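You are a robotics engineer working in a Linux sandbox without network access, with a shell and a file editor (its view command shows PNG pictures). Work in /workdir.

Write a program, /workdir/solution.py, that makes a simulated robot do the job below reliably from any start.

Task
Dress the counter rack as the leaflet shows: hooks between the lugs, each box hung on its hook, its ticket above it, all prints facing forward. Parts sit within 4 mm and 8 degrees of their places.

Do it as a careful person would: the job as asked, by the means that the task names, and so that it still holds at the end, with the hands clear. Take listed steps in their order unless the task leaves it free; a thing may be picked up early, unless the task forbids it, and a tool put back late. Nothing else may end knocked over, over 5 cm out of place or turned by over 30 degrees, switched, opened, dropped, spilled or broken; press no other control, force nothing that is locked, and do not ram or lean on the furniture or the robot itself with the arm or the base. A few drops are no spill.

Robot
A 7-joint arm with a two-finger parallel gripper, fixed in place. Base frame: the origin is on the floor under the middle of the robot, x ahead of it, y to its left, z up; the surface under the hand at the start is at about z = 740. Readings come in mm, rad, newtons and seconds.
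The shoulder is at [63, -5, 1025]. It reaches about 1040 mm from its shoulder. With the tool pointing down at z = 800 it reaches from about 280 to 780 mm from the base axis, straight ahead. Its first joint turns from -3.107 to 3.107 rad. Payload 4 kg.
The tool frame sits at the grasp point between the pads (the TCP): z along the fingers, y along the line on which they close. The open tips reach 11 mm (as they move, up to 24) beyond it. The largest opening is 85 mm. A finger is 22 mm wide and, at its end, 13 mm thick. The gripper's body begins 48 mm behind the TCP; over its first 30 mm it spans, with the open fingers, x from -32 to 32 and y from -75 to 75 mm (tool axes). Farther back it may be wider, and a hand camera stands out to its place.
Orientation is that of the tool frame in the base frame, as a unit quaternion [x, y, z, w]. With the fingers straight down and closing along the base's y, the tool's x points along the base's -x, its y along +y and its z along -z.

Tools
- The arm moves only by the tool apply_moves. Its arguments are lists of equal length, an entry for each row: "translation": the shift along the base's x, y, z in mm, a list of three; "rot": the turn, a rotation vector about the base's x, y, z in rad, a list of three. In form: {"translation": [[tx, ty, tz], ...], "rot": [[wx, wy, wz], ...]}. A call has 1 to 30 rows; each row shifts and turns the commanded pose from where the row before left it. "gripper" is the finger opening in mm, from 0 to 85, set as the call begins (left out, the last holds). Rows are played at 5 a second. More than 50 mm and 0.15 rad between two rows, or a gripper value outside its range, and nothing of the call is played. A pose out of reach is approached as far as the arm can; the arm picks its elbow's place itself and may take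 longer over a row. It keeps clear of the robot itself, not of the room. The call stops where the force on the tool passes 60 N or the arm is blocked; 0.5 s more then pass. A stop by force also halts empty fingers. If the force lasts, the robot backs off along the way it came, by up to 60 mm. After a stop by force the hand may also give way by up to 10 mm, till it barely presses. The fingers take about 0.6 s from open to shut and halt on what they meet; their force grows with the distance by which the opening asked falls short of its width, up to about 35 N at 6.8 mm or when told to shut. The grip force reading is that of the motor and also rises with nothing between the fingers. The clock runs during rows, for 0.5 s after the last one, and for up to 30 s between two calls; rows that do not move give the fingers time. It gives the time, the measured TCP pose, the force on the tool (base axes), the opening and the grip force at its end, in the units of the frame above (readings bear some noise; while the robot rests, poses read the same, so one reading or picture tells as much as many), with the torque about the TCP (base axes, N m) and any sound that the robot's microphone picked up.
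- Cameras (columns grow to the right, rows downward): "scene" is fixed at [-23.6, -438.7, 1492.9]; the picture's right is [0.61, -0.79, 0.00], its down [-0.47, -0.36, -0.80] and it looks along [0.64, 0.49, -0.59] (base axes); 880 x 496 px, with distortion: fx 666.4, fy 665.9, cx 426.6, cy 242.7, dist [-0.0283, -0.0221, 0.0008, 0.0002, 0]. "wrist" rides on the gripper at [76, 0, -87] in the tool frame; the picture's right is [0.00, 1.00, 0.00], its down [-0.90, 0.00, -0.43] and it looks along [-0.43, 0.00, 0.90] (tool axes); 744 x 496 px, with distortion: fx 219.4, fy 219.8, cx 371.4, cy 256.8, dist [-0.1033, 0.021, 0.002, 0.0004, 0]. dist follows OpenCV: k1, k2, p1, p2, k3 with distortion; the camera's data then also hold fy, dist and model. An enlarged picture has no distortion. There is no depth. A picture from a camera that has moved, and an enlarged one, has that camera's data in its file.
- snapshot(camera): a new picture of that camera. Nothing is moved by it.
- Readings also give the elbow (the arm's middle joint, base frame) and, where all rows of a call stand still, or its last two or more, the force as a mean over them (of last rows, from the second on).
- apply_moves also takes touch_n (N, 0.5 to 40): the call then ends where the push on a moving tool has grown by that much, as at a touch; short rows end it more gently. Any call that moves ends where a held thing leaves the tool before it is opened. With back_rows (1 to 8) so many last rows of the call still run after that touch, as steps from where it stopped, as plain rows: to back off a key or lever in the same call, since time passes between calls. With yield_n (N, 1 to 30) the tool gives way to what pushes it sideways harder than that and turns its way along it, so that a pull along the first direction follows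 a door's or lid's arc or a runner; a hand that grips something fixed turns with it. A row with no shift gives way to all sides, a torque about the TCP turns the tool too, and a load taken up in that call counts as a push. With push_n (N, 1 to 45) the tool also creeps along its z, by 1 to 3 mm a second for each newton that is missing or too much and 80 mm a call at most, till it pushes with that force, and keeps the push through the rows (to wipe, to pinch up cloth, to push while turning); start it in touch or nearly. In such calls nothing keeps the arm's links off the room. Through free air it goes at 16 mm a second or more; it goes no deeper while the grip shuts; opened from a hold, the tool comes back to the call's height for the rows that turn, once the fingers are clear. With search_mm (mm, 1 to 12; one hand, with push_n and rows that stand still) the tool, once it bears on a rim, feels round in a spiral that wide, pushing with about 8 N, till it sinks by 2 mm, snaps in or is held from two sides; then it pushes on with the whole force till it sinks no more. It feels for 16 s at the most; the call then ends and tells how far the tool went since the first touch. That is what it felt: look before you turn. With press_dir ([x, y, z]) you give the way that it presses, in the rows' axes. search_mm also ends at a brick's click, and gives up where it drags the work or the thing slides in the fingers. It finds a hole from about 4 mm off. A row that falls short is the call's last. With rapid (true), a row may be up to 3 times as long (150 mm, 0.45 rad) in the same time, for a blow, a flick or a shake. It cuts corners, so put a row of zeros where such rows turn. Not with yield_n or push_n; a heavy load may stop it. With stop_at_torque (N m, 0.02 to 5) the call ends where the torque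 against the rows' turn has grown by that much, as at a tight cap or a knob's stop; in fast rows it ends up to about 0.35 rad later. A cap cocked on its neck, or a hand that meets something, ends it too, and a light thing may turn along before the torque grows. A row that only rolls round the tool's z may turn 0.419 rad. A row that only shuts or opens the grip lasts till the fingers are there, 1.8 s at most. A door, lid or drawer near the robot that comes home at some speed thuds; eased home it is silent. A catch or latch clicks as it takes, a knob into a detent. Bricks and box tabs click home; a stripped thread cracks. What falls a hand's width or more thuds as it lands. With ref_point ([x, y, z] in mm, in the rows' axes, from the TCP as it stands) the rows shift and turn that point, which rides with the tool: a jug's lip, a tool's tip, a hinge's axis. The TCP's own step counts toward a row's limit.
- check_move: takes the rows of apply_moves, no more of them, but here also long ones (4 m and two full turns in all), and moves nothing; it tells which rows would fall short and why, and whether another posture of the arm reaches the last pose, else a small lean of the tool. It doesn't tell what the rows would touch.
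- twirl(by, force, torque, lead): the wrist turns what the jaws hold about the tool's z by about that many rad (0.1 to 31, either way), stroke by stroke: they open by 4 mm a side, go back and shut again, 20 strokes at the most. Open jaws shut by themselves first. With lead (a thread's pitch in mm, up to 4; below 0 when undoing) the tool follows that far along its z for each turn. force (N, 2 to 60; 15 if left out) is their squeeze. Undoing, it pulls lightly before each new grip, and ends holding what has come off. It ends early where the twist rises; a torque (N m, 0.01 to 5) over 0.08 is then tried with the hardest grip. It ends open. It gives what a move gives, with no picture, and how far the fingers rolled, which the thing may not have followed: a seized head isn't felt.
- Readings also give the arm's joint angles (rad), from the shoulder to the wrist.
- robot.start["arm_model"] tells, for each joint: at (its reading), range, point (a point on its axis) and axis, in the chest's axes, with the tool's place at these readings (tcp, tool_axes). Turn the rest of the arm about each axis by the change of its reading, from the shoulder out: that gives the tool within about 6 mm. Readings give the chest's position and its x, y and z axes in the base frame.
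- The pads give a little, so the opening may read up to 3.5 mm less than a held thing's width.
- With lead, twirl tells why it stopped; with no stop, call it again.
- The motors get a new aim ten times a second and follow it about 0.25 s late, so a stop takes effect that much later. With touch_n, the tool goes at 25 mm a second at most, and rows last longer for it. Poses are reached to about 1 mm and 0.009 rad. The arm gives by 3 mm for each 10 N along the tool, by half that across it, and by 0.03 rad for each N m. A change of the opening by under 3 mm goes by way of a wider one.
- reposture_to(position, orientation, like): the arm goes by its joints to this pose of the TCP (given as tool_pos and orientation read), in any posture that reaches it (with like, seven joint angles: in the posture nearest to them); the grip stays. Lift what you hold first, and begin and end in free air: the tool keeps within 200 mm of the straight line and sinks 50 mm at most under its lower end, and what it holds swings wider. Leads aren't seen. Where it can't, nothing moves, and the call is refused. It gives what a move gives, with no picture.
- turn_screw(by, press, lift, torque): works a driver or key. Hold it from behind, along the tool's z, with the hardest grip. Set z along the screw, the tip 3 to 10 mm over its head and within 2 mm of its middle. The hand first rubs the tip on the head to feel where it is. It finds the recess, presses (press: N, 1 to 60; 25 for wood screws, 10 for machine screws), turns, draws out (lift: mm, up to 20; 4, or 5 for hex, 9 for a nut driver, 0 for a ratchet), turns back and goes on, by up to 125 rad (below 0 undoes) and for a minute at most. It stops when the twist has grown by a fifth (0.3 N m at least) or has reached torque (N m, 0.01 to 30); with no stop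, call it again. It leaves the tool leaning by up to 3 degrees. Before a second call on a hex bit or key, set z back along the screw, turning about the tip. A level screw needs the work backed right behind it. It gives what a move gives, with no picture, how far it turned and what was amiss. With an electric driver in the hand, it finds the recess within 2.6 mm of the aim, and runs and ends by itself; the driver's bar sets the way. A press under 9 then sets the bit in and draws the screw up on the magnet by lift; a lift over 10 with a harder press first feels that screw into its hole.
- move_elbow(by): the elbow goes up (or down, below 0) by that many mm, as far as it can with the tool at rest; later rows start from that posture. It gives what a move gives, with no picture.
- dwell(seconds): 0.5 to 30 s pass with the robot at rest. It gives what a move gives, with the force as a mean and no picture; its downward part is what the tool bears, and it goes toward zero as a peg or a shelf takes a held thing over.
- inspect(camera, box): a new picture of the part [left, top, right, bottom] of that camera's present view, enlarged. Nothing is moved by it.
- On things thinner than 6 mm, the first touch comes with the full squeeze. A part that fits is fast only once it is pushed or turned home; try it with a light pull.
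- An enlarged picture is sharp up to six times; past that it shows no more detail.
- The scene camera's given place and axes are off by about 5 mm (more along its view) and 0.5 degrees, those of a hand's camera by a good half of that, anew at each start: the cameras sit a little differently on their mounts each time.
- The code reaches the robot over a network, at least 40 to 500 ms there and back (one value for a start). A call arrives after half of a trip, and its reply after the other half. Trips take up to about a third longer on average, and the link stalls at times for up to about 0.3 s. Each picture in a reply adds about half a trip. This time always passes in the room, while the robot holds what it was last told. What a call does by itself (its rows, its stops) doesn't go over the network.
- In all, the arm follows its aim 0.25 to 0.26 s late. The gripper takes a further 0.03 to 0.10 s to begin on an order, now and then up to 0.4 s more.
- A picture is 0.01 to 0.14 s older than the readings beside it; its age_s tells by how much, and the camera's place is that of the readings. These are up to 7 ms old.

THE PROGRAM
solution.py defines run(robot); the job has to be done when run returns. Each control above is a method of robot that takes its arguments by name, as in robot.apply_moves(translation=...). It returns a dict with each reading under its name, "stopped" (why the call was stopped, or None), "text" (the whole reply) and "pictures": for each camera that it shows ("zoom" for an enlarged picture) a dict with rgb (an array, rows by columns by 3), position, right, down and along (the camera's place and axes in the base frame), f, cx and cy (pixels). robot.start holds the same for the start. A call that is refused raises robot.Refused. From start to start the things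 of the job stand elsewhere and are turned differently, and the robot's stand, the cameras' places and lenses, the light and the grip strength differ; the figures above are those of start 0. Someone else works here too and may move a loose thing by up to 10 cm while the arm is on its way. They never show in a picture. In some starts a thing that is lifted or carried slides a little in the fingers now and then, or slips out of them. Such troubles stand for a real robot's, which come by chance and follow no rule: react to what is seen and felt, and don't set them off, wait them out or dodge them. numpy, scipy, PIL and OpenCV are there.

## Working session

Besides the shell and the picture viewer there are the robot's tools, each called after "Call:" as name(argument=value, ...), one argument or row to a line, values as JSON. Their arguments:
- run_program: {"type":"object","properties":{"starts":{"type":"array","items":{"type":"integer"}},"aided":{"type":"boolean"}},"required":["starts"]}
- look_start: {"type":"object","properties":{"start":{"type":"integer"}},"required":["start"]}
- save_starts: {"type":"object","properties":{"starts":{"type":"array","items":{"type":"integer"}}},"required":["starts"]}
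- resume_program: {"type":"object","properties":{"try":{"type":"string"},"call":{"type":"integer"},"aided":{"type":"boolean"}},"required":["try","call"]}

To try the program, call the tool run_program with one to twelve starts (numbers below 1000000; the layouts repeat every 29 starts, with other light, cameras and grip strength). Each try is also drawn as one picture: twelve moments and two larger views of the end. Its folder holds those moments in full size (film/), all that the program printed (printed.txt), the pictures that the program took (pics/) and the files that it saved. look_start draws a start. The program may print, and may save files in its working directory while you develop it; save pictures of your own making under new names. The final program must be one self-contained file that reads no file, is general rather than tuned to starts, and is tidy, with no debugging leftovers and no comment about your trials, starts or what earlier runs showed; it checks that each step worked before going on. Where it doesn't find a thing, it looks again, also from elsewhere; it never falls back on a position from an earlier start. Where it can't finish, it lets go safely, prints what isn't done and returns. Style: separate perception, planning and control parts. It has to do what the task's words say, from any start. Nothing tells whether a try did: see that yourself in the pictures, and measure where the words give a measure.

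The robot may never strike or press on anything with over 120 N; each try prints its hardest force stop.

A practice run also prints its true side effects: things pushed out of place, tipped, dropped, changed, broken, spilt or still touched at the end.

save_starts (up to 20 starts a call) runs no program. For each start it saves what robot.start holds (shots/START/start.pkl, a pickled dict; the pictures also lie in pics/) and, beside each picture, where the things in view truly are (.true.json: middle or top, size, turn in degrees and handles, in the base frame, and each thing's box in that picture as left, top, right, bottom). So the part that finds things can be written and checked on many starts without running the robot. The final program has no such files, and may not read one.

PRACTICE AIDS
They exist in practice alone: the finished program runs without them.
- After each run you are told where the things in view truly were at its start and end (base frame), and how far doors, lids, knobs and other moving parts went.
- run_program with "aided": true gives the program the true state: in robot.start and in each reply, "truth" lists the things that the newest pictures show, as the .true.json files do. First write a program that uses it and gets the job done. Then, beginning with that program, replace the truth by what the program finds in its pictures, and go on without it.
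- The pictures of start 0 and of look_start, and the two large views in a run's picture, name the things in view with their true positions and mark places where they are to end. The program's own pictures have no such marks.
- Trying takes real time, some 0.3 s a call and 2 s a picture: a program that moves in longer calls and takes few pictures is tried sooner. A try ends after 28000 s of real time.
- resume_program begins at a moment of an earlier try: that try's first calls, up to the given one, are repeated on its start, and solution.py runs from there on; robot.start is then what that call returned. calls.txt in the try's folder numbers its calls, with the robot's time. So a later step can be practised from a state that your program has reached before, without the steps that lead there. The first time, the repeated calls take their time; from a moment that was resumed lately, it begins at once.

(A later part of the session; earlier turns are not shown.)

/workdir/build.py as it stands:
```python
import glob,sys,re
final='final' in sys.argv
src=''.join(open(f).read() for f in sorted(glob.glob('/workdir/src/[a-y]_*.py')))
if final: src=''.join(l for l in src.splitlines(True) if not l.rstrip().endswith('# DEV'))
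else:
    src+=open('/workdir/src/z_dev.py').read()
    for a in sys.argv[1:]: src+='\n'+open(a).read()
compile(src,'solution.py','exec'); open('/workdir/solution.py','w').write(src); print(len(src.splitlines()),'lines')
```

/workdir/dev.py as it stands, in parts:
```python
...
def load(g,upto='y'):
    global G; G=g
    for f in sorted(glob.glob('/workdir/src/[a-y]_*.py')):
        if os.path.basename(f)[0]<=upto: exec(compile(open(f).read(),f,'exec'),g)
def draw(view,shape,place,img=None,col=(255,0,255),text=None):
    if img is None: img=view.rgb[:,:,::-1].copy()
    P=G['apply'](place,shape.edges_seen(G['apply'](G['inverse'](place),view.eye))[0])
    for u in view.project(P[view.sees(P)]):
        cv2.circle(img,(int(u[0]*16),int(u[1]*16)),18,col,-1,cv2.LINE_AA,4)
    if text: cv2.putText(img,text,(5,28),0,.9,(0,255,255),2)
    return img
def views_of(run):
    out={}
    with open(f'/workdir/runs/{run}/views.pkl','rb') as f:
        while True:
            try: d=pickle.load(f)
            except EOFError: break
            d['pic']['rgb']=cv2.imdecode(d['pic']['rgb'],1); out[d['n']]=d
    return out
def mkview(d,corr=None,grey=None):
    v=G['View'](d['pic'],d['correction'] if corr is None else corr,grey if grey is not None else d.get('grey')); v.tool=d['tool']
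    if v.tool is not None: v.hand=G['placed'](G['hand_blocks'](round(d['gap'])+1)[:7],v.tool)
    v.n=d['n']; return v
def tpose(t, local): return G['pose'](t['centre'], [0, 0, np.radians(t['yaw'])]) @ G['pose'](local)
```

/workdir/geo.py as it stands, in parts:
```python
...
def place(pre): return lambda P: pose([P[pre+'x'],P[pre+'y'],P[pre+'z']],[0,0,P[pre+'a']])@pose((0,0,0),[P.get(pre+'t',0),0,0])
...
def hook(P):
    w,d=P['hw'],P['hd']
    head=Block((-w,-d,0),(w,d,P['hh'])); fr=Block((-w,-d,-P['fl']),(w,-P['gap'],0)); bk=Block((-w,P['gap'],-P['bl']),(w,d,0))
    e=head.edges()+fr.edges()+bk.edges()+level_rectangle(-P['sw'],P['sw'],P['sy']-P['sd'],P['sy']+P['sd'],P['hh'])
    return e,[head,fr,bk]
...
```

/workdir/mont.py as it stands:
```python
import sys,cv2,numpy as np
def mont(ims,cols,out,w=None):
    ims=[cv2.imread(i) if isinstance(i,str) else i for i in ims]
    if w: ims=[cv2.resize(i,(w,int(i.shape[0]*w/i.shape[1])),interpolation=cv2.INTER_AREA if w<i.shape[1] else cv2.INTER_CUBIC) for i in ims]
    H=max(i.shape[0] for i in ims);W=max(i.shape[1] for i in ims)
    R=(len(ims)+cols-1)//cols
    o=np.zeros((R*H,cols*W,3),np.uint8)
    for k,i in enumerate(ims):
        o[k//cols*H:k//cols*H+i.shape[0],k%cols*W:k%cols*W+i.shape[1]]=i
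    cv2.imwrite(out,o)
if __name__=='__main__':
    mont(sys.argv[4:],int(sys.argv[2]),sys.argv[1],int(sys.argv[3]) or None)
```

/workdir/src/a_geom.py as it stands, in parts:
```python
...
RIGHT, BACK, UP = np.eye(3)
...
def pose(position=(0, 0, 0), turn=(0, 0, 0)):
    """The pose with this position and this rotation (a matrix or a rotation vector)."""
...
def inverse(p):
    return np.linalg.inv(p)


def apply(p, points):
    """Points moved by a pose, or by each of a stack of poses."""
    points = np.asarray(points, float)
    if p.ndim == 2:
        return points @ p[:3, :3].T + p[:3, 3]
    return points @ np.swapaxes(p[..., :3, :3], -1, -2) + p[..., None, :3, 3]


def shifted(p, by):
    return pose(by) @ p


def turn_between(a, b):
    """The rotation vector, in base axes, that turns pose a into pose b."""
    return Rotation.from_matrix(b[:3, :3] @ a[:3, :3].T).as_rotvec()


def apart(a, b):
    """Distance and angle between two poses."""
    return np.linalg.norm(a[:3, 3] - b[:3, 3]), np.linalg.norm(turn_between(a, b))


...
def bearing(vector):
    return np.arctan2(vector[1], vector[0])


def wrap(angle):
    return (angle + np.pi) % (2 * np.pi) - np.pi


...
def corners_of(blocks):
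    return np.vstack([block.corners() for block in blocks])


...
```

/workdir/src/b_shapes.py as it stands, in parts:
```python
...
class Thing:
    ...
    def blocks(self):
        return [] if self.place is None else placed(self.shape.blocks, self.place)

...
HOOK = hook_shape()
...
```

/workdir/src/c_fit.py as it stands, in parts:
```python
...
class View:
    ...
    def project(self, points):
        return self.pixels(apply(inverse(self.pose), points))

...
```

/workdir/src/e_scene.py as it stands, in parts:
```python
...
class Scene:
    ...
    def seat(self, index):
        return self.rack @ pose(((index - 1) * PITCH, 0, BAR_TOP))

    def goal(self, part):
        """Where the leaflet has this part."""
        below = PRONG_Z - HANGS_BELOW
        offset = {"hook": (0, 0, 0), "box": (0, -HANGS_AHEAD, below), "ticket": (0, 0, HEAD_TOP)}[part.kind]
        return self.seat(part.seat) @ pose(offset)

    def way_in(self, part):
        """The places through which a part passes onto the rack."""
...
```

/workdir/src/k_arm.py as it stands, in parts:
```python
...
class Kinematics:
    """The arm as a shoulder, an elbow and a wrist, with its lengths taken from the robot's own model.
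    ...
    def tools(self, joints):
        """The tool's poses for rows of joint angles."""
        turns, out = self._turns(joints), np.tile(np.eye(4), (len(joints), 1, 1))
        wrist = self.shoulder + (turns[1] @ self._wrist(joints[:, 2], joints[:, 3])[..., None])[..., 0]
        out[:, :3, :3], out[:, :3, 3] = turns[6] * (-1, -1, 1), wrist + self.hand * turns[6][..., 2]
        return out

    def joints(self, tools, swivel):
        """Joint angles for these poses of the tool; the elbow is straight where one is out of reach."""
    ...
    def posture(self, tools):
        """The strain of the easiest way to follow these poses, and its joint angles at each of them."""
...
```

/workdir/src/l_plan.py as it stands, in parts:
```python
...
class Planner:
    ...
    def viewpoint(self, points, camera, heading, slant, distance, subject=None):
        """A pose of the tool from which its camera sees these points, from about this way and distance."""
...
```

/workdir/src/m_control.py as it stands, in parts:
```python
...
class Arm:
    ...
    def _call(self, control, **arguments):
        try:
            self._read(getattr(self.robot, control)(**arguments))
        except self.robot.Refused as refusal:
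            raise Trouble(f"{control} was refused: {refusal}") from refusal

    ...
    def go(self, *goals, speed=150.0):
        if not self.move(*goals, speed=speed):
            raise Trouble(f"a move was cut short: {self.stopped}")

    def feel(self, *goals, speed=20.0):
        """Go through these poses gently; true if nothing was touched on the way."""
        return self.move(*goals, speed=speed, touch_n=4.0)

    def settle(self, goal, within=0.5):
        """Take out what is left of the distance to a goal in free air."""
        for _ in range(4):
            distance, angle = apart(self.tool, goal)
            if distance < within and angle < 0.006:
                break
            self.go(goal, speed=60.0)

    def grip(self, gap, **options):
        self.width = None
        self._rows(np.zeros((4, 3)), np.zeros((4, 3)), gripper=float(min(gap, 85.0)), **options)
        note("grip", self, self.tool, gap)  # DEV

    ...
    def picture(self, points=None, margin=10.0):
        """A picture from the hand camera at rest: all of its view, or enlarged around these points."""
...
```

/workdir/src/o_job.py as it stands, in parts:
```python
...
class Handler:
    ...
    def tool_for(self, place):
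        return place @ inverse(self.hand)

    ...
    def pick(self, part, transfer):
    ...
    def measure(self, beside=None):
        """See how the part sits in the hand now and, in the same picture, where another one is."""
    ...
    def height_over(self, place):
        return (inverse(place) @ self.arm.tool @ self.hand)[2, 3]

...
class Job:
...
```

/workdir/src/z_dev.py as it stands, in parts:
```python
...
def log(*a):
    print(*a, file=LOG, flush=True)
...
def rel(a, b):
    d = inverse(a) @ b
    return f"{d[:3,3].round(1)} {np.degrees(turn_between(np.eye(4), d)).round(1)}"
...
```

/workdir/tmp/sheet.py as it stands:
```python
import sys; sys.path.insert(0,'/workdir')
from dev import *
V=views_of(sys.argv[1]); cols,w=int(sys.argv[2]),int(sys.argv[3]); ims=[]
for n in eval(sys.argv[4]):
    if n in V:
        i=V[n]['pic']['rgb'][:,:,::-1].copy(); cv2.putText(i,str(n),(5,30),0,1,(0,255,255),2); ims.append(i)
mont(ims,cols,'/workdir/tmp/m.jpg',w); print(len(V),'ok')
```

```bash
cd /workdir && python3 tmp/sheet.py 014_start2 3 600 "[62,63,79,89,91,94]"; grep -n -B8 "reposture_to was refused" runs/014_start2/log.txt | cut -c1-230 | head -60; grep -n "refused" runs/014_start2/calls.txt | head; tail -5 runs/014_start2/calls.txt | cut -c1-400
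```

```text
138 ok
397-      move t=839.2 at [ 90.1  -5.8 230.3] miss [0.  0.1 2.9] 0.006 F [0.3 0.1 1. ] gap 53.9 {'touch_n': 4.0} stopped in row 13: the force on the tool changed by as much as was asked; the commanded pose now lies on the row's li
398-  TICKET height 0.4220168959449069
399-      grip t=841.3 at [ 90.1  -5.8 230.3] miss [0. 0. 0.] 0.000 F [-0.2 -0.3  0.4] gap 70.8 70.0 
400-      move t=843.7 at [ 91.4 -36.3 294.4] miss [ 0.  -0.4  1. ] 0.000 F [-0.2  0.1  1.1] gap 70.8  
401-      picture 63 f=1299 real 814
402-    fit blue ticket pics [63] score 0.86 sup 1.00 moved [-0.5 -0.6 -0.4] [ 5.  -0.6 -0. ] TRUE err [-0.  -0.1 -0.7] tilt 8/8
403-  JUDGE blue ticket 0.86 misfit 1.01 [-0.9 -2.3 -0.1] [ 8.   0.3 -0. ]
404-      swing t=851.0 at [  47.6 -148.7  238.8] miss [0.3 0.5 0.3] 0.007 F [-0.2 -0.3 -0.1] gap 70.8 [ 1.07  0.28  0.    1.89  0.61  0.88 -1.03] off 0.01 
405:TROUBLE reposture_to was refused: it found no way there; nothing moved
--
505-      move t=1068.3 at [ 89.7  -6.1 230.3] miss [-0.1  0.5  3. ] 0.003 F [ 0.1 -0.4  0.8] gap 54.1 {'touch_n': 4.0} stopped in row 13: the force on the tool changed by as much as was asked; the commanded pose now lies on the r
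506-  TICKET height 0.5005327191913977
507-      grip t=1070.5 at [ 89.7  -6.1 230.4] miss [0. 0. 0.] 0.000 F [ 0.4 -0.2 -1.2] gap 71.1 70.0 
508-      move t=1072.8 at [ 90.2 -37.2 292.6] miss [-0.6 -0.7 -1. ] 0.000 F [ 0.2  0.3 -0.1] gap 71.1  
509-      picture 81 f=1298 real 1036
510-    fit blue ticket pics [81] score 0.88 sup 1.00 moved [-0.5 -1.2 -0.4] [5.7 0.1 0.4] TRUE err [-0.1 -0.2 -0.6] tilt 8/8
511-  JUDGE blue ticket 0.88 misfit 1.01 [-0.9 -2.4 -0.1] [8.1 0.5 0.1]
512-      swing t=1080.1 at [  47.3 -148.7  238.6] miss [ 0.3 -0.  -0. ] 0.005 F [ 0.9  0.3 -0.1] gap 71.1 [ 1.06  0.28 -0.02  1.89  0.64  0.88 -1.06] off 0.01 
513:TROUBLE reposture_to was refused: it found no way there; nothing moved
743 1712.8 s inspect
744 1716.3 s reposture_to
745 1717.9 s dwell
746 1718.3 s inspect
747 1726.3 s reposture_to
```

View /workdir/tmp/m.jpg

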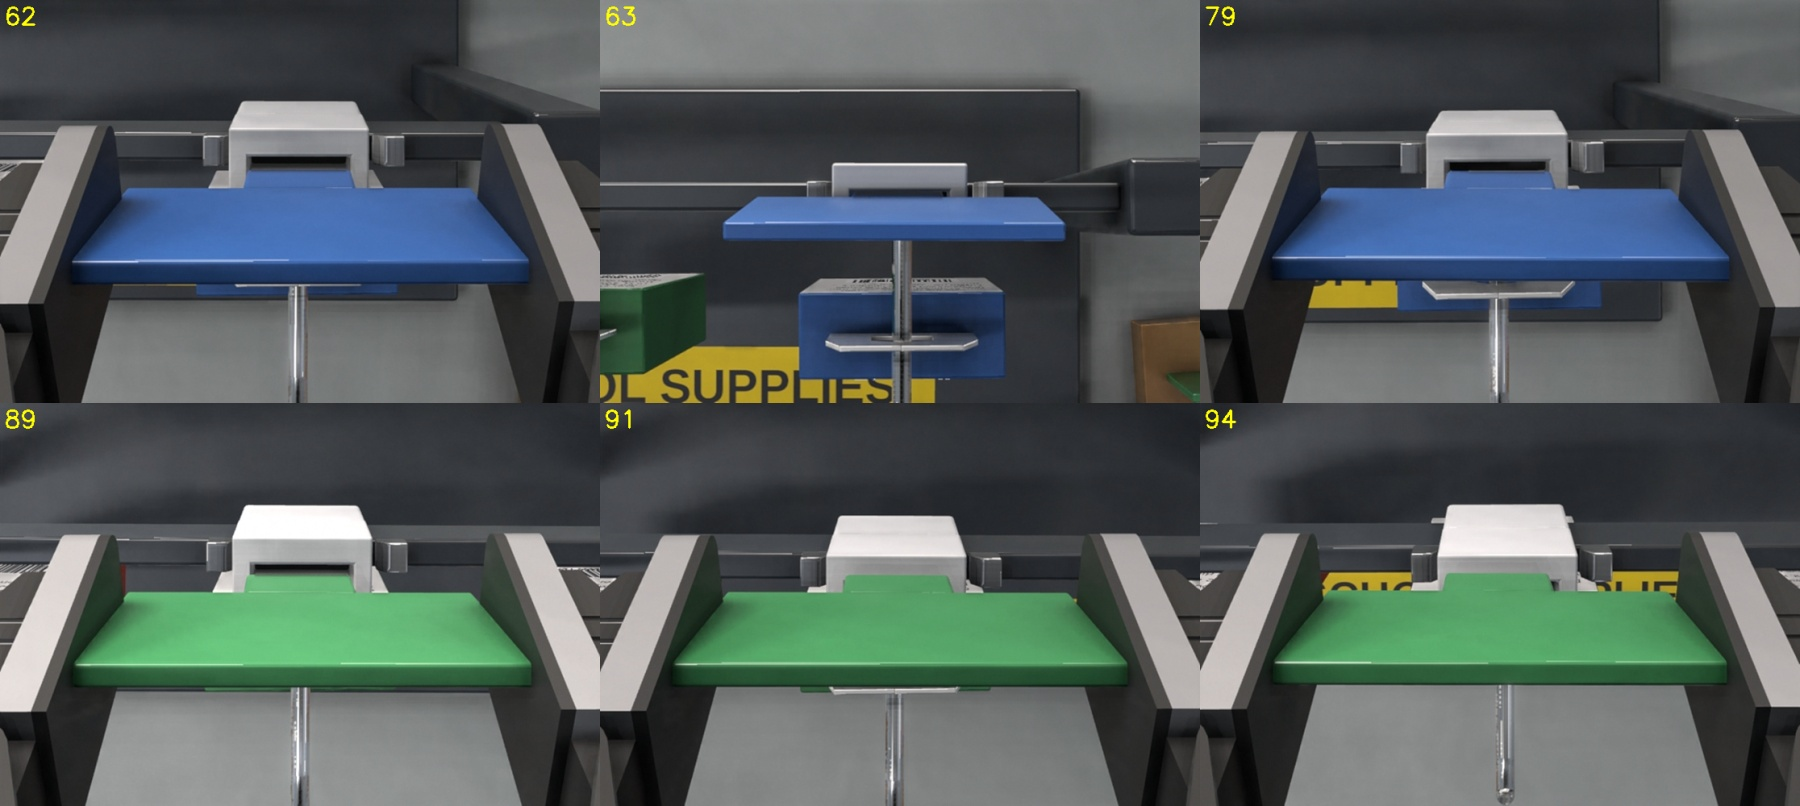

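```bash
cd /workdir && cat > tmp/g1.py <<'E'
import sys; sys.path.insert(0,'/workdir')
from dev import *
load(globals(),'l')
V=views_of('014_start2')
F=[]
with open('runs/014_start2/fits.pkl','rb') as f:
    while True:
        try: F.append(pickle.load(f))
        except EOFError: break
ims=[]
for n in (62,79,89):
    v=mkview(V[n])
    f=[f for f in F if f['pics']==[n] and 'hook' in f['name']][0]
    for key,col in (('guess',(0,255,0)),('place',(255,0,255))):
        img=draw(v,HOOK,f[key],col=col)
        c=v.project(apply(f['guess'],[(0,0,17)]))[0].astype(int)
        ims.append(cv2.resize(img[max(c[1]-110,0):c[1]+90,c[0]-150:c[0]+150],None,fx=2,fy=2,interpolation=cv2.INTER_CUBIC))
    print(n,f['name'],(inverse(V[n]['rack'])@f['guess'])[:3,3], np.degrees(turn_between(V[n]['rack'],f['guess'])), [ (apply(inverse(V[n]['rack']),t['centre']).round(1),t['tilt']) for t in V[n]['truth'] if 'display' in t['name']])
mont(ims,2,'tmp/m.jpg',600)
E
python3 tmp/g1.py; ls runs; ls runs/014_start2 | head -20; python3 -c "
import pickle;s=pickle.load(open('/workdir/shots/2/start.pkl','rb'));print(s['arm_model'])"
```

```text
62 right hook [ 89.47  -0.8  185.43] [ 1.69 -1.6   0.37] [(array([ 89.8, -32.8, 175. ]), 3), (array([  0. , -31.8, 175. ]), 3), (array([-89.8, -32.1, 175. ]), 3)]
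79 right hook [ 89.8   -0.95 185.4 ] [ 2.61 -1.88 -0.06] [(array([ 89.8, -32.8, 175. ]), 3), (array([  0. , -31.8, 175. ]), 3), (array([-89.8, -32.1, 175. ]), 3)]
89 middle hook [ -0.34   0.04 185.03] [ 0.29 -0.39  0.18] [(array([ 89.8, -32.8, 175. ]), 3), (array([  0. , -31.8, 175. ]), 3), (array([-89.8, -32.1, 175. ]), 3)]
002_start1
004_start1
005_start0
006_start0
007_start0
008_start0
009_start0
010_start1
010_start2
010_start3
010_start4
010_start5
010_start6
010_start7
010_start8
011_start0
011_start10
011_start11
011_start9
012_start0
013_start10
013_start11
013_start9
014_start2
calls.txt
end.pkl
film
film.png
fits.pkl
log.txt
pics
printed.txt
solution.py
views.pkl
{'at': [1.45997, 0.32585, 0.0829, 1.39766, -0.02688, 1.41913, 1.76435], 'range': [[-3.05433, 3.05433], [-2.19911, 2.19911], [-3.05433, 3.05433], [0.03491, 2.53073], [-3.05433, 3.05433], [-2.04204, 2.04204], [-3.05433, 3.05433]], 'point': [[60.0, 0.0, -128.4], [65.3, -0.6, 0.0], [79.1, 65.6, 199.3], [80.3, 133.7, 398.5], [113.7, 337.1, 366.8], [133.7, 439.9, 350.8], [133.5, 440.0, 183.4]], 'axis': [[0.0, 0.0, 1.0], [-0.9939, 0.1107, 0.0], [-0.0354, -0.3181, -0.9474], [-0.9818, 0.1883, -0.0265], [-0.1901, -0.9701, 0.151], [-0.9813, 0.1924, 0.0], [0.0, -0.0001, 1.0]], 'slides': [False, False, False, False, False, False, False], 'tcp': [133.5, 440.0, 41.3], 'tool_axes': [[-1.0, 0.0, 0.0], [0.0, 1.0, 0.0001], [0.0, 0.0001, -1.0]]}
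```

View /workdir/tmp/m.jpg

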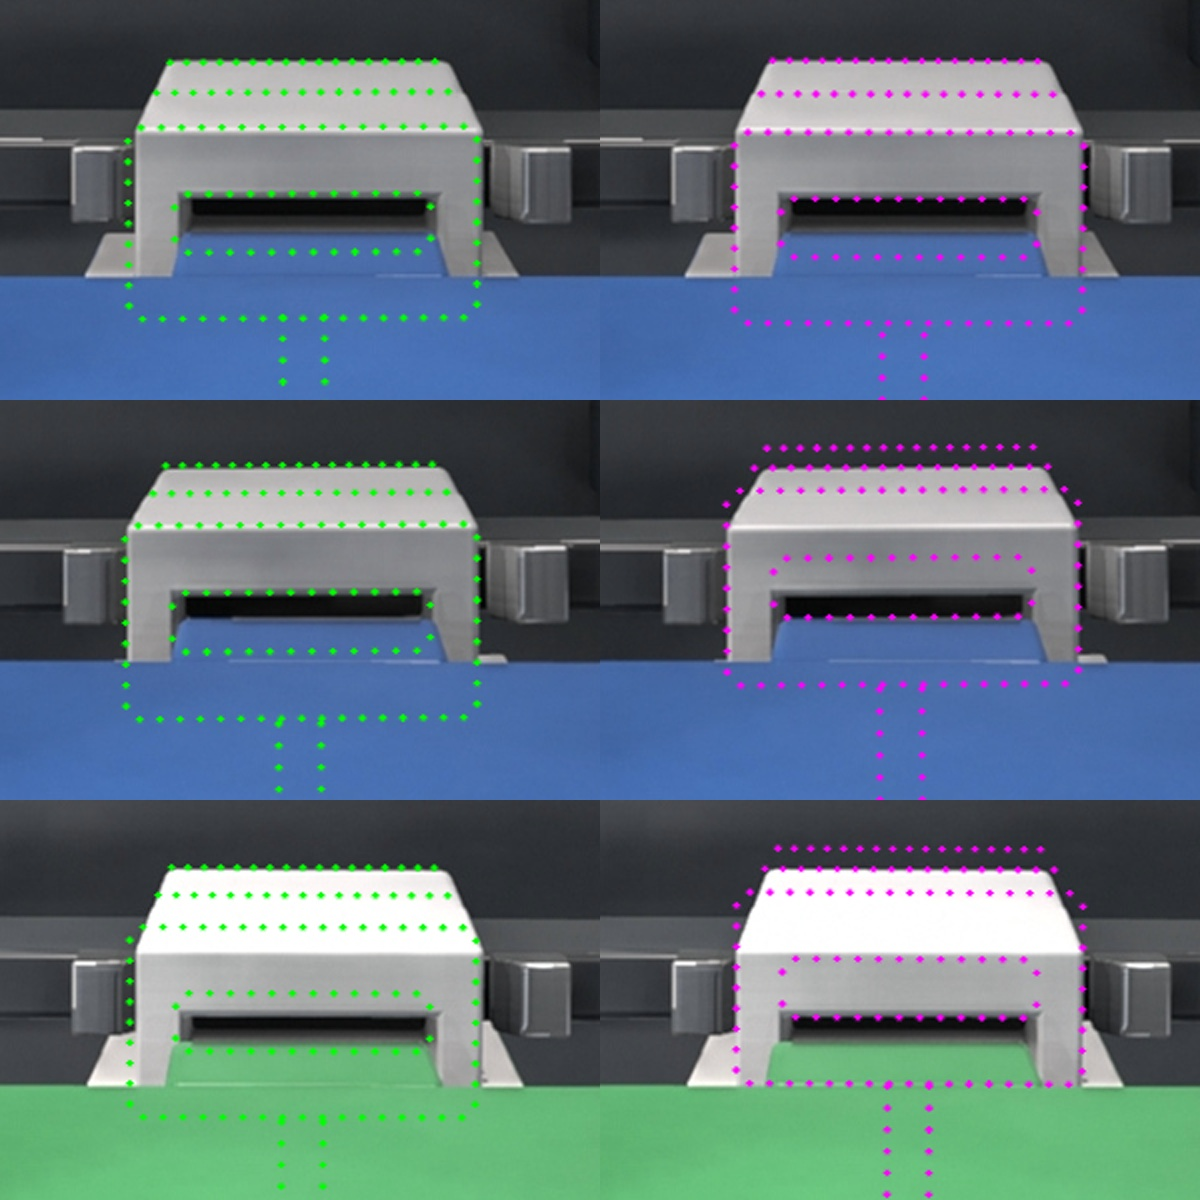

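```bash
cd /workdir && cat > tmp/g2.py <<'E'
import sys; sys.path.insert(0,'/workdir')
from dev import *
load(globals(),'b')
for run in sorted(os.listdir('runs')):
    if not os.path.exists(f'runs/{run}/views.pkl'): continue
    try: V=views_of(run)
    except Exception as e: print(run,'x',e); continue
    rack=None; seen=[]
    for n,d in V.items():
        for t in d.get('truth') or []:
            if 'rack' in t['name']: rack=tpose(t,(0,22.5,-95))
    if rack is None: print(run,'no rack'); continue
    for n,d in V.items():
        for t in d.get('truth') or []:
            c=apply(inverse(rack),t['centre'])
            if c[2]>100 and abs(c[1])<60 and 'rack' not in t['name'] and 'leaflet' not in t['name']:
                key=(t['name'][:8],tuple(c.round(1)),t['tilt'],round(float(np.degrees(wrap(np.radians(t['yaw'])-bearing(rack[:3,0])))),1))
                seen.append((key,n))
    from collections import Counter
    C=Counter(k for k,n in seen)
    print(run); 
    for k,c in C.items():
        if c>=2: print('   ',k[0],np.array(k[1]),k[2:],c,min(n for kk,n in seen if kk==k))
E
python3 tmp/g2.py 2>&1 | head -120; python3 - <<'E'
import sys; sys.path.insert(0,'/workdir')
from dev import *
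V=views_of('014_start2'); print(V[63]['truth'][:3])
E
```

```text
009_start0
    display  [-89.  -32.5 175. ] (3, 0.0) 40 7
    display  [  1.  -32.5 176. ] (1, 0.0) 13 11
    display  [ 90.  -32.5 176. ] (1, 0.0) 13 15
    crayon b [-89.  -35.5 109. ] (0, 0.0) 8 20
    display  [  1.  -32.5 175. ] (3, 0.0) 24 23
    chalk bo [  0.  -35.5 113. ] (1, 1.0) 4 25
    display  [ 90.  -32.5 175. ] (3, 0.0) 19 28
    crayon b [-89.  -34.5 109. ] (0, 0.0) 20 28
    chalk bo [  0.  -35.5 113. ] (0, 1.0) 6 29
    paper cl [ 90.  -34.5 122. ] (0, -1.0) 18 30
    hook tic [-89.   -3.5 214. ] (8, 0.0) 13 35
    chalk bo [  1.  -35.5 113. ] (0, 1.0) 5 35
    chalk bo [  1.  -34.5 113. ] (0, 1.0) 8 40
    hook tic [  1.   -2.5 214. ] (3, 0.0) 8 40
    hook tic [ 90.   -2.5 214. ] (3, 0.0) 3 45
010_start1
    display  [-89.8 -31.7 176. ] (2, 0.0) 15 11
    display  [ -0.7 -31.7 175. ] (3, 0.0) 40 16
    display  [ 90.5 -31.  176. ] (0, 0.0) 14 21
    crayon b [-90.5 -33.8 109. ] (0, 1.0) 30 26
    display  [-89.8 -31.7 175. ] (3, 0.0) 30 26
    chalk bo [ -0.7 -34.5 113. ] (1, 1.0) 7 31
    display  [ 91.2 -31.7 175. ] (3, 0.0) 20 36
    chalk bo [ -0.7 -34.5 113. ] (0, 1.0) 12 36
    hook tic [-89.8  -3.4 214. ] (8, 0.0) 14 42
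    chalk bo [ -1.4 -33.8 113. ] (1, 1.0) 6 48
    hook tic [ -0.7  -2.  214. ] (3, 0.0) 8 48
    hook tic [ 91.2  -2.  214. ] (3, 0.0) 2 54
010_start2
    display  [-91.2 -31.7 176. ] (0, 0.0) 10 11
    display  [ -0.7 -31.7 176. ] (1, 0.0) 5 16
    display  [ 91.2 -31.7 176. ] (0, 0.0) 14 21
    display  [ -0.7 -31.7 176. ] (2, 0.0) 9 21
    display  [-91.2 -31.7 176. ] (1, 0.0) 4 21
    display  [-90.5 -32.4 175. ] (3, 0.0) 30 25
    crayon b [-91.2 -33.1 109. ] (1, 0.0) 16 26
    display  [ -0.7 -31.7 175. ] (3, 0.0) 25 30
    chalk bo [ -0.7 -33.1 113. ] (1, 1.0) 5 31
    display  [ 90.5 -32.4 175. ] (3, 0.0) 20 35
    chalk bo [ -0.7 -33.1 113. ] (0, 1.0) 12 36
    paper cl [ 90.5 -33.8 122. ] (0, 1.0) 19 36
    crayon b [-91.2 -33.1 109. ] (0, 0.0) 13 42
    hook tic [-91.2  -3.4 214. ] (4, 0.0) 13 42
    chalk bo [ -1.4 -32.4 113. ] (0, 1.0) 7 48
    hook tic [ -1.4  -4.1 214. ] (8, 0.0) 7 48
010_start3
    display  [ -0.7 -31.7 176. ] (1, 0.0) 28 16
    display  [ 89.1 -31.  176. ] (0, 0.0) 9 21
    display  [ 89.1 -32.4 175. ] (3, 0.0) 19 31
    paper cl [ 89.1 -36.6 122. ] (1, 0.0) 18 31
    display  [ -0.7 -31.7 176. ] (0, 0.0) 6 43
    hook tic [ -1.4  -1.3 214. ] (5, 0.0) 7 43
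010_start4
    display  [-91.  -32.5 176. ] (2, 0.0) 6 11
010_start5
    display  [-89.  -32.5 176. ] (1, 0.0) 15 11
    crayon b [-90.  -35.5 109. ] (0, 0.0) 10 26
    display  [-89.  -32.5 175. ] (3, 0.0) 29 26
    crayon b [-90.  -34.5 109. ] (0, 0.0) 19 36
    hook tic [-89.   -3.5 214. ] (3, 0.0) 13 42
010_start6
010_start7
    display  [-90.  -31.5 175. ] (3, 0.0) 6 11
010_start8
    display  [-66.8 -31.5 175. ] (2, -2.0) 5 11
    display  [-66.8 -31.5 175. ] (3, -2.0) 23 16
    display  [114.1 -37.8 176. ] (2, -2.0) 14 21
    crayon b [-66.2 -35.  109. ] (0, -2.0) 9 26
    display  [114.1 -37.8 175. ] (3, -2.0) 4 35
    crayon b [-66.9 -34.3 109. ] (0, -2.0) 3 35
    paper cl [114.  -40.6 122. ] (0, -3.0) 2 36
    display  [113.6 -31.4 175. ] (3, -1.0) 10 39
    crayon b [-66.9 -32.9 109. ] (0, -1.0) 11 39
    display  [-66.8 -30.1 175. ] (3, -1.0) 10 39
    paper cl [113.5 -34.2 122. ] (1, -1.0) 10 40
    hook tic [-66.5  -1.1 214. ] (6, -1.0) 7 42
    display  [ 89.5 -32.  175. ] (3, 0.0) 4 52
    crayon b [-89.6 -34.9 109. ] (1, 2.0) 4 52
    hook tic [-89.9  -3.8 214. ] (8, 0.0) 4 52
    display  [-89.5 -32.1 175. ] (3, 0.0) 4 52
    paper cl [ 88.7 -34.1 122. ] (1, -1.0) 2 52
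    paper cl [ 89.4 -34.8 122. ] (1, 0.0) 2 54
011_start0
011_start10
011_start11
011_start9
012_start0
013_start10
013_start11
013_start9
014_start2
    display  [-90.5 -32.4 175. ] (3, 0.0) 115 24
    display  [ -0.7 -31.7 176. ] (0, 0.0) 6 29
    display  [ -0.7 -31.7 176. ] (1, 0.0) 11 35
    display  [ 89.1 -32.4 175. ] (2, 0.0) 15 36
    crayon b [-89.8 -34.5 109. ] (1, 0.0) 15 41
    display  [ -0.7 -31.7 175. ] (3, 0.0) 93 46
    chalk bo [ -1.4 -33.8 113. ] (1, 1.0) 10 46
    display  [ 89.1 -32.4 175. ] (3, 0.0) 88 51
    paper cl [ 89.1 -56.4 121. ] (0, 0.0) 5 51
    crayon b [-89.8 -34.5 109. ] (0, 0.0) 19 56
    chalk bo [ -1.4 -33.8 113. ] (0, 1.0) 34 56
    paper cl [ 88.4 -34.5 122. ] (1, 0.0) 5 58
    paper cl [ 89.1 -33.8 122. ] (0, 1.0) 15 63
    hook tic [ 88.4  -3.4 214. ] (8, 0.0) 49 63
    crayon b [-90.5 -35.2 109. ] (1, -1.0) 3 75
    hook tic [-91.2  -3.4 214. ] (7, 0.0) 6 75
    crayon b [-90.5 -35.2 109. ] (0, -1.0) 14 78
    paper cl [ 89.8 -34.5 122. ] (0, 1.0) 2 78
    hook tic [-91.2  -3.4 214. ] (8, 0.0) 58 81
    paper cl [ 89.1 -33.8 122. ] (1, 0.0) 58 81
    chalk bo [ -0.7 -33.1 113. ] (1, 1.0) 4 90
    crayon b [-91.2 -34.5 109. ] (0, -1.0) 47 92
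    hook tic [ -0.7   5.1 236. ] (6, 0.0) 2 92
    chalk bo [ -1.4 -32.4 113. ] (2, 1.0) 22 95
    chalk bo [ -1.4 -32.4 113. ] (1, 1.0) 22 117
    hook tic [ 89.1  -2.7 214. ] (3, 0.0) 22 117
[{'name': 'display hook', 'centre': [497.0, 364.0, 915.0], 'size': [26.0, 78.0, 51.0], 'yaw': -45.0, 'tilt': 3, 'foot_top_z': [888.0, 942.0]}, {'name': 'crayon box', 'centre': [369.0, 489.0, 849.0], 'size': [54.0, 18.0, 114.0], 'yaw': -45.0, 'tilt': 0, 'foot_top_z': [792.0, 906.0]}, {'name': 'hook ticket', 'centre': [541.0, 232.0, 770.0], 'size': [54.0, 3.0, 50.0], 'yaw': -41.0, 'tilt': 3, 'foot_top_z': [745.0, 795.0]}]
```

```bash
cd /workdir && cat > tmp/g3.py <<'E'
import sys; sys.path.insert(0,'/workdir')
from dev import *
load(globals(),'l')
V=views_of('014_start2'); d=V[63]
start=pickle.load(open('shots/2/start.pkl','rb'))
K=Kinematics(start); S=Scene(); S.rack=d['rack']
for t in S.things: t.place=d['places'][t.name]
P=Planner(K,S); v=mkview(d); cam=inverse(v.tool)@v.pose
print('shoulder',apply(inverse(S.rack),K.shoulder),K.shoulder,K.upper,K.fore,K.hand)
for part in S.tickets:
  pts=apply(S.goal(part),corners_of(part.shape.blocks))
  for turn in (-.6,.6):
    t=P.viewpoint(pts,cam,bearing(S.rack[:3,1])+turn,.85,290.)
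    s,j=K.posture([t]); w=t[:3,3]-K.hand*t[:3,2]-K.shoulder
    print(part.name,turn,apply(inverse(S.rack),t[:3,3]),round(s,2),j[0],'wrist',np.hypot(*w[:2]).round(),w[2].round())
E
python3 tmp/g3.py; grep -n "swing" runs/014_start2/log.txt | sed 's/.*gap [0-9.]* //' | tr -d '[]' | awk '{print $5, $3}' | sort -n | tail -5; sed -n 335,372p runs/014_start2/calls.txt | tr '\n' ';'
```

```text
shoulder [  36.2  -598.84  284.68] [  60.1    0.1 1024.7] 420.78592498551166 314.3939467062147 309.50001516150115
red ticket -0.6 [-194.93 -154.28  290.35] 0.0 [ 1.81  0.49  0.    1.76  1.08  1.26 -2.19] wrist 442.0 173.0
red ticket 0.6 [  15.77 -153.71  290.35] 0.24 [ 0.28  0.15  0.    2.3  -1.5   0.85  2.29] wrist 263.0 173.0
green ticket -0.6 [-104.93 -154.28  290.35] 0.0 [ 1.68  0.35  0.    2.    1.19  1.13 -2.25] wrist 368.0 173.0
green ticket 0.6 [ 105.77 -153.71  290.35] 0.01 [ 0.03  0.26  0.    2.16 -1.3   1.02  2.27] wrist 316.0 173.0
blue ticket -0.6 [ -14.93 -154.28  290.35] 0.03 [ 1.5   0.23  0.    2.19  1.34  0.99 -2.28] wrist 303.0 173.0
blue ticket 0.6 [ 195.77 -153.71  290.35] 0.0 [-0.14  0.38  0.    1.95 -1.16  1.16  2.24] wrist 383.0 173.0
0.64 -0.02
0.86 -0.12
1.03 -0.
1.04 -0.
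1.06 0.01
335 800.9 s dwell;336 801.5 s inspect;337 803.5 s apply_moves;338 806.7 s apply_moves;339 808.2 s dwell;340 808.6 s inspect;341 810.7 s apply_moves;342 812.8 s apply_moves;343 814.5 s apply_moves;344 816.1 s apply_moves;345 817.6 s dwell;346 818.2 s inspect;347 821.1 s apply_moves;348 825.4 s reposture_to;349 827.2 s apply_moves;350 828.7 s dwell;351 829.3 s inspect;352 831.5 s apply_moves;353 832.6 s apply_moves;354 833.9 s apply_moves;355 835.2 s apply_moves;356 839.2 s apply_moves;357 841.3 s apply_moves;358 843.7 s apply_moves;359 845.3 s dwell;360 845.8 s inspect;361 851.0 s reposture_to;362 855.1 s reposture_to;363 857.1 s apply_moves;364 860.2 s reposture_to;365 863.3 s reposture_to;366 864.8 s dwell;367 865.3 s inspect;368 867.9 s reposture_to;369 869.5 s dwell;370 869.9 s inspect;371 874.0 s reposture_to;372 875.5 s dwell;
```

```bash
cd /workdir && cat > tmp/x0.py <<'E'
import sys; sys.path.insert(0,'/workdir')
import dev
def restore(robot, run, n, start):
    """A Job in the state of picture n of that run."""
    dev.G = globals()
    s0 = pickle.load(open(f'/workdir/shots/{start}/start.pkl','rb'))
    first = dict(robot.start); first['arm_model'] = s0['arm_model']
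    r = robot.snapshot(camera='wrist'); first.update(robot.dwell(seconds=.5)); first['pictures'] = r['pictures']
    class R:
        def __getattr__(s, k): return getattr(robot, k)
    rr = R(); rr.start = first
    job = Job(rr); d = dev.views_of(run)[n]
    job.scene.rack = d['rack']; job.pilot.arm.correction = d['correction']; job.pilot.arm.grey = d['grey']
    for t in job.scene.things:
        t.place = d['places'][t.name]
        if t in job.scene.parts and t.place is not None and apart(t.place, job.scene.goal(t))[0] < 25: t.done = True
    return job, d
E
cat > tmp/x1.py <<'E'
def run(robot):
    job, d = restore(robot, '014_start2', 64, 2)
    arm, S, K = job.pilot.arm, job.scene, job.pilot.arm.kinematics
    def rep(q, like=True):
        q = np.array(q); tool = K.tools(q[None])[0]
        try:
            r = robot.check_move(translation=[(tool[:3,3]-arm.tool[:3,3]).tolist()], rot=[turn_between(arm.tool, tool).tolist()])
            log('check', r['text'][:400])
        except Exception as e: log('check refused', e)
        try:
            arm._call("reposture_to", position=tool[:3, 3].tolist(), orientation=Rotation.from_matrix(tool[:3, :3]).as_quat().tolist(), **({'like': q.tolist()} if like else {}))
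            log('OK', q, arm.joints, arm.reply['t']); return True
        except Trouble as e: log('NO', q, e); return False
    q0 = arm.joints.copy(); log(q0)
    qa = np.array([1.07, .28, 0, 1.89, .61, .88, -1.03]); qb = np.array([1.5, .23, 0, 2.19, 1.34, .99, -2.28])
    rep(qa)
    if not rep(qb):
        for s in (.25, .5, .75, 1): rep(qa + s * (qb - qa))
    rep(qa); rep(qb, False); rep(qa); rep(q0)
E
python3 build.py tmp/x0.py tmp/x1.py
```

```text
1811 lines
```

Call:
resume_program(
  try="014_start2",
  call=360,
  aided=true,
)

```text
start 2: the program ran to its end; ended at 871 s after 22 calls; force stops 0; side effects: none; picture: runs/015_start2/film.png
truly, at the start (base frame, mm): display hook middle [108.0, 490.0, 787.0], turned -23.0 degrees; crayon box middle [337.0, 268.0, 797.0], turned -23.0 degrees; hook ticket middle [541.0, 232.0, 770.0], turned -41.0 degrees; display hook middle [158.0, 469.0, 787.0], turned -23.0 degrees; chalk box middle [407.0, 279.0, 793.0], turned -64.0 degrees; hook ticket middle [563.0, 257.0, 770.0], turned -41.0 degrees; display hook middle [207.0, 448.0, 787.0], turned -23.0 degrees; paper clip box middle [360.0, 344.0, 784.0], turned -53.0 degrees; hook ticket middle [516.0, 203.0, 770.0], turned -41.0 degrees; hook holder middle [165.0, 487.0, 768.0], turned -23.0 degrees; number two tile middle [-33.0, 641.0, 776.0], turned -45.0 degrees; number one tile middle [-1.0, 711.0, 776.0], turned -45.0 degrees; counter rack middle [441.0, 434.0, 835.0], turned -45.0 degrees; number five tile middle [-70.0, 678.0, 776.0], turned -45.0 degrees
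truly, at the end (base frame, mm): display hook middle [497.0, 364.0, 915.0], turned -45.0 degrees; crayon box middle [370.0, 491.0, 849.0], turned -45.0 degrees; hook ticket middle [541.0, 232.0, 770.0], turned -41.0 degrees; display hook middle [434.0, 428.0, 915.0], turned -45.0 degrees; chalk box middle [433.0, 428.0, 853.0], turned -44.0 degrees; hook ticket middle [563.0, 257.0, 770.0], turned -41.0 degrees; display hook middle [370.0, 491.0, 915.0], turned -45.0 degrees; paper clip box middle [507.0, 375.0, 863.0], turned -44.0 degrees; hook ticket middle [517.0, 385.0, 954.0], turned -45.0 degrees; counter rack middle [441.0, 434.0, 835.0], turned -45.0 degrees; ticket holder middle [540.0, 231.0, 749.0], turned -41.0 degrees
```

```bash
cd /workdir && cat runs/015_start2/log.txt | cut -c1-420
```

```text
[ 0.64  0.34 -0.02  1.59 -0.09  0.78  0.18]
check every row is in reach
OK [ 1.07  0.28  0.    1.89  0.61  0.88 -1.03] [ 1.09  0.28  0.03  1.89  0.6   0.87 -1.02] 838.0
check every row is in reach
NO [ 1.5   0.23  0.    2.19  1.34  0.99 -2.28] reposture_to was refused: it found no way there; nothing moved
check every row is in reach
OK [ 1.18  0.27  0.    1.96  0.79  0.91 -1.34] [ 1.19  0.27  0.02  1.96  0.78  0.91 -1.33] 841.8
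check every row is in reach
OK [ 1.29  0.26  0.    2.04  0.98  0.94 -1.65] [ 1.32  0.25  0.04  2.04  0.96  0.93 -1.64] 844.4
check every row is in reach
OK [ 1.39  0.24  0.    2.11  1.16  0.96 -1.97] [ 1.39  0.25 -0.01  2.11  1.16  0.97 -1.97] 846.9
check every row is in reach
OK [ 1.5   0.23  0.    2.19  1.34  0.99 -2.28] [ 1.48  0.23 -0.03  2.19  1.34  1.   -2.28] 849.5
check every row is in reach
OK [ 1.07  0.28  0.    1.89  0.61  0.88 -1.03] [ 1.05  0.28 -0.02  1.89  0.62  0.89 -1.04] 854.8
check every row is in reach
OK [ 1.5   0.23  0.    2.19  1.34  0.99 -2.28] [ 1.09  0.27 -0.49  2.17  1.39  1.13 -2.31] 860.1
check every row is in reach
OK [ 1.07  0.28  0.    1.89  0.61  0.88 -1.03] [ 1.04  0.28 -0.04  1.89  0.63  0.89 -1.04] 865.6
check every row is in reach
OK [ 0.64  0.34 -0.02  1.59 -0.09  0.78  0.18] [ 0.61  0.34 -0.05  1.59 -0.07  0.78  0.16] 870.7
```

```bash
cd /workdir && cat > tmp/x2.py <<'E'
def run(robot):
    job, d = restore(robot, '014_start2', 64, 2)
    arm, S, H, L = job.pilot.arm, job.scene, job.handler, job.lookout
    part = S.tickets[2]; hook = S.hooks[2]
    def truth():
        T = robot.inspect(camera='wrist', box=[300,200,420,280])['truth']
        t = min((t for t in T if t['name'] == 'hook ticket'), key=lambda t: np.linalg.norm(t['centre'] - part.place[:3,3]))
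        return apply(inverse(S.rack), t['centre']).round(1), t['tilt'], t['foot_top_z']
    hook.place = S.seat(2) @ pose((-0.2, -0.9, 0.16), (np.radians(2.9), 0, 0))
    transfer = job.pilot.planner.transfer(part)
    H.pick(part, transfer)
    H.measure(); part.place = S.goal(part)
    goal = S.way_in(part)[-1]
    def at(y=0, z=0, tilt=0): return H.tool_for(goal @ pose((0, y, z - 7)) @ pose(turn=(np.radians(tilt), 0, 0)) @ pose((0, 0, 7)))
    arm.settle(at(0, 18), .4); arm.feel(at(0, 4), speed=8.)
    log('height', H.height_over(goal))
    for y, tilt, press in [(0,0,1),(-1.5,0,1),(1.5,0,1),(0,-3,1),(0,0,0),(-1.5,0,0),(1.5,0,0),(0,-3,0),(0,0,1),(-1.5,0,1),(1.5,0,1),(0,-3,1),(-1.5,-3,1),(1.5,-3,1)]:
        arm.go(at(y, 3, tilt), speed=10.); arm.go(at(y, 3, tilt), speed=10.)
        f0 = np.array(arm.reply['contact_force'])
        if press: arm.feel(at(y, -2.5, tilt), speed=8.)
        else: arm.go(at(y, 1.2, tilt), speed=8.)
        h = inverse(goal) @ arm.tool @ H.hand
        before = truth()
        arm.grip(66)
        after = truth()
        log('TRY', y, tilt, press, 'F', (S.rack[:3,:3].T @ f0).round(1), 'at', h[:3,3].round(1), 'held', before, '->', after)
        fit = L.fit(part, [arm.picture(corners_of(part.blocks()), 14.)], arm.tool @ H.hand, 1., .4, .06, .02)
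        log('    seen', rel(goal, fit.place))
        arm.grip(0); arm.grip(0); arm.go(shifted(arm.tool, 2 * UP), speed=10.); H.measure()
E
python3 build.py tmp/x0.py tmp/x2.py
```

```text
1821 lines
```

Call:
resume_program(
  try="014_start2",
  call=360,
  aided=true,
)

```text
start 2: the program crashed; ended at 910 s after 50 calls; force stops 0; side effects: hook ticket blue is still touched; picture: runs/016_start2/film.png
truly, at the start (base frame, mm): display hook middle [108.0, 490.0, 787.0], turned -23.0 degrees; crayon box middle [337.0, 268.0, 797.0], turned -23.0 degrees; hook ticket middle [541.0, 232.0, 770.0], turned -41.0 degrees; display hook middle [158.0, 469.0, 787.0], turned -23.0 degrees; chalk box middle [407.0, 279.0, 793.0], turned -64.0 degrees; hook ticket middle [563.0, 257.0, 770.0], turned -41.0 degrees; display hook middle [207.0, 448.0, 787.0], turned -23.0 degrees; paper clip box middle [360.0, 344.0, 784.0], turned -53.0 degrees; hook ticket middle [516.0, 203.0, 770.0], turned -41.0 degrees; hook holder middle [165.0, 487.0, 768.0], turned -23.0 degrees; number two tile middle [-33.0, 641.0, 776.0], turned -45.0 degrees; number one tile middle [-1.0, 711.0, 776.0], turned -45.0 degrees; counter rack middle [441.0, 434.0, 835.0], turned -45.0 degrees; number five tile middle [-70.0, 678.0, 776.0], turned -45.0 degrees
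truly, at the end (base frame, mm): display hook middle [498.0, 364.0, 915.0], turned -45.0 degrees; crayon box middle [370.0, 490.0, 849.0], turned -45.0 degrees; hook ticket middle [541.0, 232.0, 770.0], turned -41.0 degrees; display hook middle [434.0, 428.0, 915.0], turned -45.0 degrees; chalk box middle [433.0, 427.0, 853.0], turned -44.0 degrees; hook ticket middle [563.0, 257.0, 770.0], turned -41.0 degrees; display hook middle [370.0, 491.0, 915.0], turned -45.0 degrees; paper clip box middle [508.0, 374.0, 862.0], turned -44.0 degrees; hook ticket middle [518.0, 385.0, 953.0], turned -45.0 degrees; counter rack middle [441.0, 434.0, 835.0], turned -45.0 degrees; ticket holder middle [540.0, 231.0, 749.0], turned -41.0 degrees; hook holder middle [165.0, 488.0, 768.0], turned -23.0 degrees
Traceback (most recent call last):
  File "solution.py", line 1810, in run
    arm.go(at(y, 3, tilt), speed=10.); arm.go(at(y, 3, tilt), speed=10.)
    ~~~~~~^^^^^^^^^^^^^^^^^^^^^^^^^^^
  File "solution.py", line 1199, in go
    raise Trouble(f"a move was cut short: {self.stopped}")
<run_path>.Trouble: a move was cut short: None
```

```bash
cd /workdir && grep -v "^      " runs/016_start2/log.txt | cut -c1-220
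```

```text
    fit blue ticket pics [1] score 0.91 sup 1.00 moved [-0.2  1.4 -0.2] [-0.1 -0.  -0. ] TRUE err [-0.2  1.4 -0.7] tilt 8/6
    fit blue ticket pics [2] score 0.87 sup 1.00 moved [ 0.6 -1.2 -0. ] [-1.7 -0.3  0.2] TRUE err [ 0.3  0.5 -0.9] tilt 6/6
    held blue ticket pics [3] score 0.86 sup 0.90 moved [0.1 0.1 0.9] [-0.6 -0.4  0.7] TRUE err [-0.2  0.4  0.4] tilt 6/6
    held blue ticket pics [4] score 0.87 sup 0.96 moved [ 0.1 -0.   0.1] [-0.  -0.4  0.7] TRUE err [-0.1  0.4  0.5] tilt 6/6
height 4.350434719912737
TRY 0 0 1 F [-0.7 -0.3  0.7] at [-0.5  0.1  0.8] held (array([ 89.2,  -2.4, 214. ]), 3, [928.0, 979.0]) -> (array([ 89.2,  -3.8, 214. ]), 7, [929.0, 978.0])
    fit blue ticket pics [5] score 0.86 sup 0.99 moved [ 0.6 -0.8 -1.2] [ 4.2  0.3 -0.1] TRUE err [ 0.6  0.  -0.9] tilt 7/7
    seen [ 0.1 -0.7 -0.4] [ 4.   0.  -0.1]
    held blue ticket pics [6] score 0.65 sup 0.72 moved [-0.1  1.8  9.7] [ 2.  -0.1 -0.2] TRUE err [-0.2  2.1 10.2] tilt 5/7
TRY -1.5 0 1 F [-0.3  3.5 15.9] at [-0.2  1.4 10.4] held (array([ 89.2,  -3.8, 214. ]), 6, [929.0, 979.0]) -> (array([ 89.2,  -3.8, 214. ]), 7, [929.0, 978.0])
    fit blue ticket pics [7] score 0.62 sup 0.61 moved [ 1.8  0.7 -0.1] [ 1.3 -2.   0.8] TRUE err [1.7 2.4 9.2] tilt 6/7
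    seen [1.6 1.9 9.5] [ 2.3 -2.2  1. ]
    held blue ticket pics [8] score 0.63 sup 0.54 moved [-0.1  2.   2.1] [ 1.9  0.2 -0. ] TRUE err [ 0.1  3.3 11.2] tilt 6/7
```

```bash
cd /workdir && sed -i 's/H.measure(); part.place = S.goal(part)/H.measure()/; s/t\[.centre.\] - part.place\[:3,3\]/t["centre"] - S.goal(part)[:3,3]/; s/arm.picture(corners_of(part.blocks()), 14.)/arm.picture(apply(goal, corners_of(part.shape.blocks)), 14.)/' tmp/x2.py && python3 build.py tmp/x0.py tmp/x2.py
```

```text
1821 lines
```

Call:
resume_program(
  try="014_start2",
  call=360,
  aided=true,
)

```text
start 2: the program crashed; ended at 1037 s after 140 calls; force stops 0; side effects: none; picture: runs/017_start2/film.png
truly, at the start (base frame, mm): display hook middle [108.0, 490.0, 787.0], turned -23.0 degrees; crayon box middle [337.0, 268.0, 797.0], turned -23.0 degrees; hook ticket middle [541.0, 232.0, 770.0], turned -41.0 degrees; display hook middle [158.0, 469.0, 787.0], turned -23.0 degrees; chalk box middle [407.0, 279.0, 793.0], turned -64.0 degrees; hook ticket middle [563.0, 257.0, 770.0], turned -41.0 degrees; display hook middle [207.0, 448.0, 787.0], turned -23.0 degrees; paper clip box middle [360.0, 344.0, 784.0], turned -53.0 degrees; hook ticket middle [516.0, 203.0, 770.0], turned -41.0 degrees; hook holder middle [165.0, 487.0, 768.0], turned -23.0 degrees; number two tile middle [-33.0, 641.0, 776.0], turned -45.0 degrees; number one tile middle [-1.0, 711.0, 776.0], turned -45.0 degrees; counter rack middle [441.0, 434.0, 835.0], turned -45.0 degrees; number five tile middle [-70.0, 678.0, 776.0], turned -45.0 degrees
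truly, at the end (base frame, mm): display hook middle [497.0, 364.0, 915.0], turned -45.0 degrees; crayon box middle [369.0, 490.0, 849.0], turned -45.0 degrees; hook ticket middle [541.0, 232.0, 770.0], turned -41.0 degrees; display hook middle [434.0, 428.0, 915.0], turned -45.0 degrees; chalk box middle [433.0, 427.0, 853.0], turned -44.0 degrees; hook ticket middle [563.0, 257.0, 770.0], turned -41.0 degrees; display hook middle [370.0, 491.0, 915.0], turned -45.0 degrees; paper clip box middle [507.0, 374.0, 863.0], turned -45.0 degrees; hook ticket middle [517.0, 385.0, 954.0], turned -45.0 degrees; counter rack middle [441.0, 434.0, 835.0], turned -45.0 degrees; ticket holder middle [540.0, 231.0, 749.0], turned -41.0 degrees; hook holder middle [165.0, 488.0, 768.0], turned -23.0 degrees
Traceback (most recent call last):
  File "solution.py", line 1821, in run
    arm.grip(0); arm.grip(0); arm.go(shifted(arm.tool, 2 * UP), speed=10.); H.measure()
                                                                            ~~~~~~~~~^^
  File "solution.py", line 1551, in measure
    raise Trouble(f"the {part.name} sits oddly in the fingers")
<run_path>.Trouble: the blue ticket sits oddly in the fingers
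```

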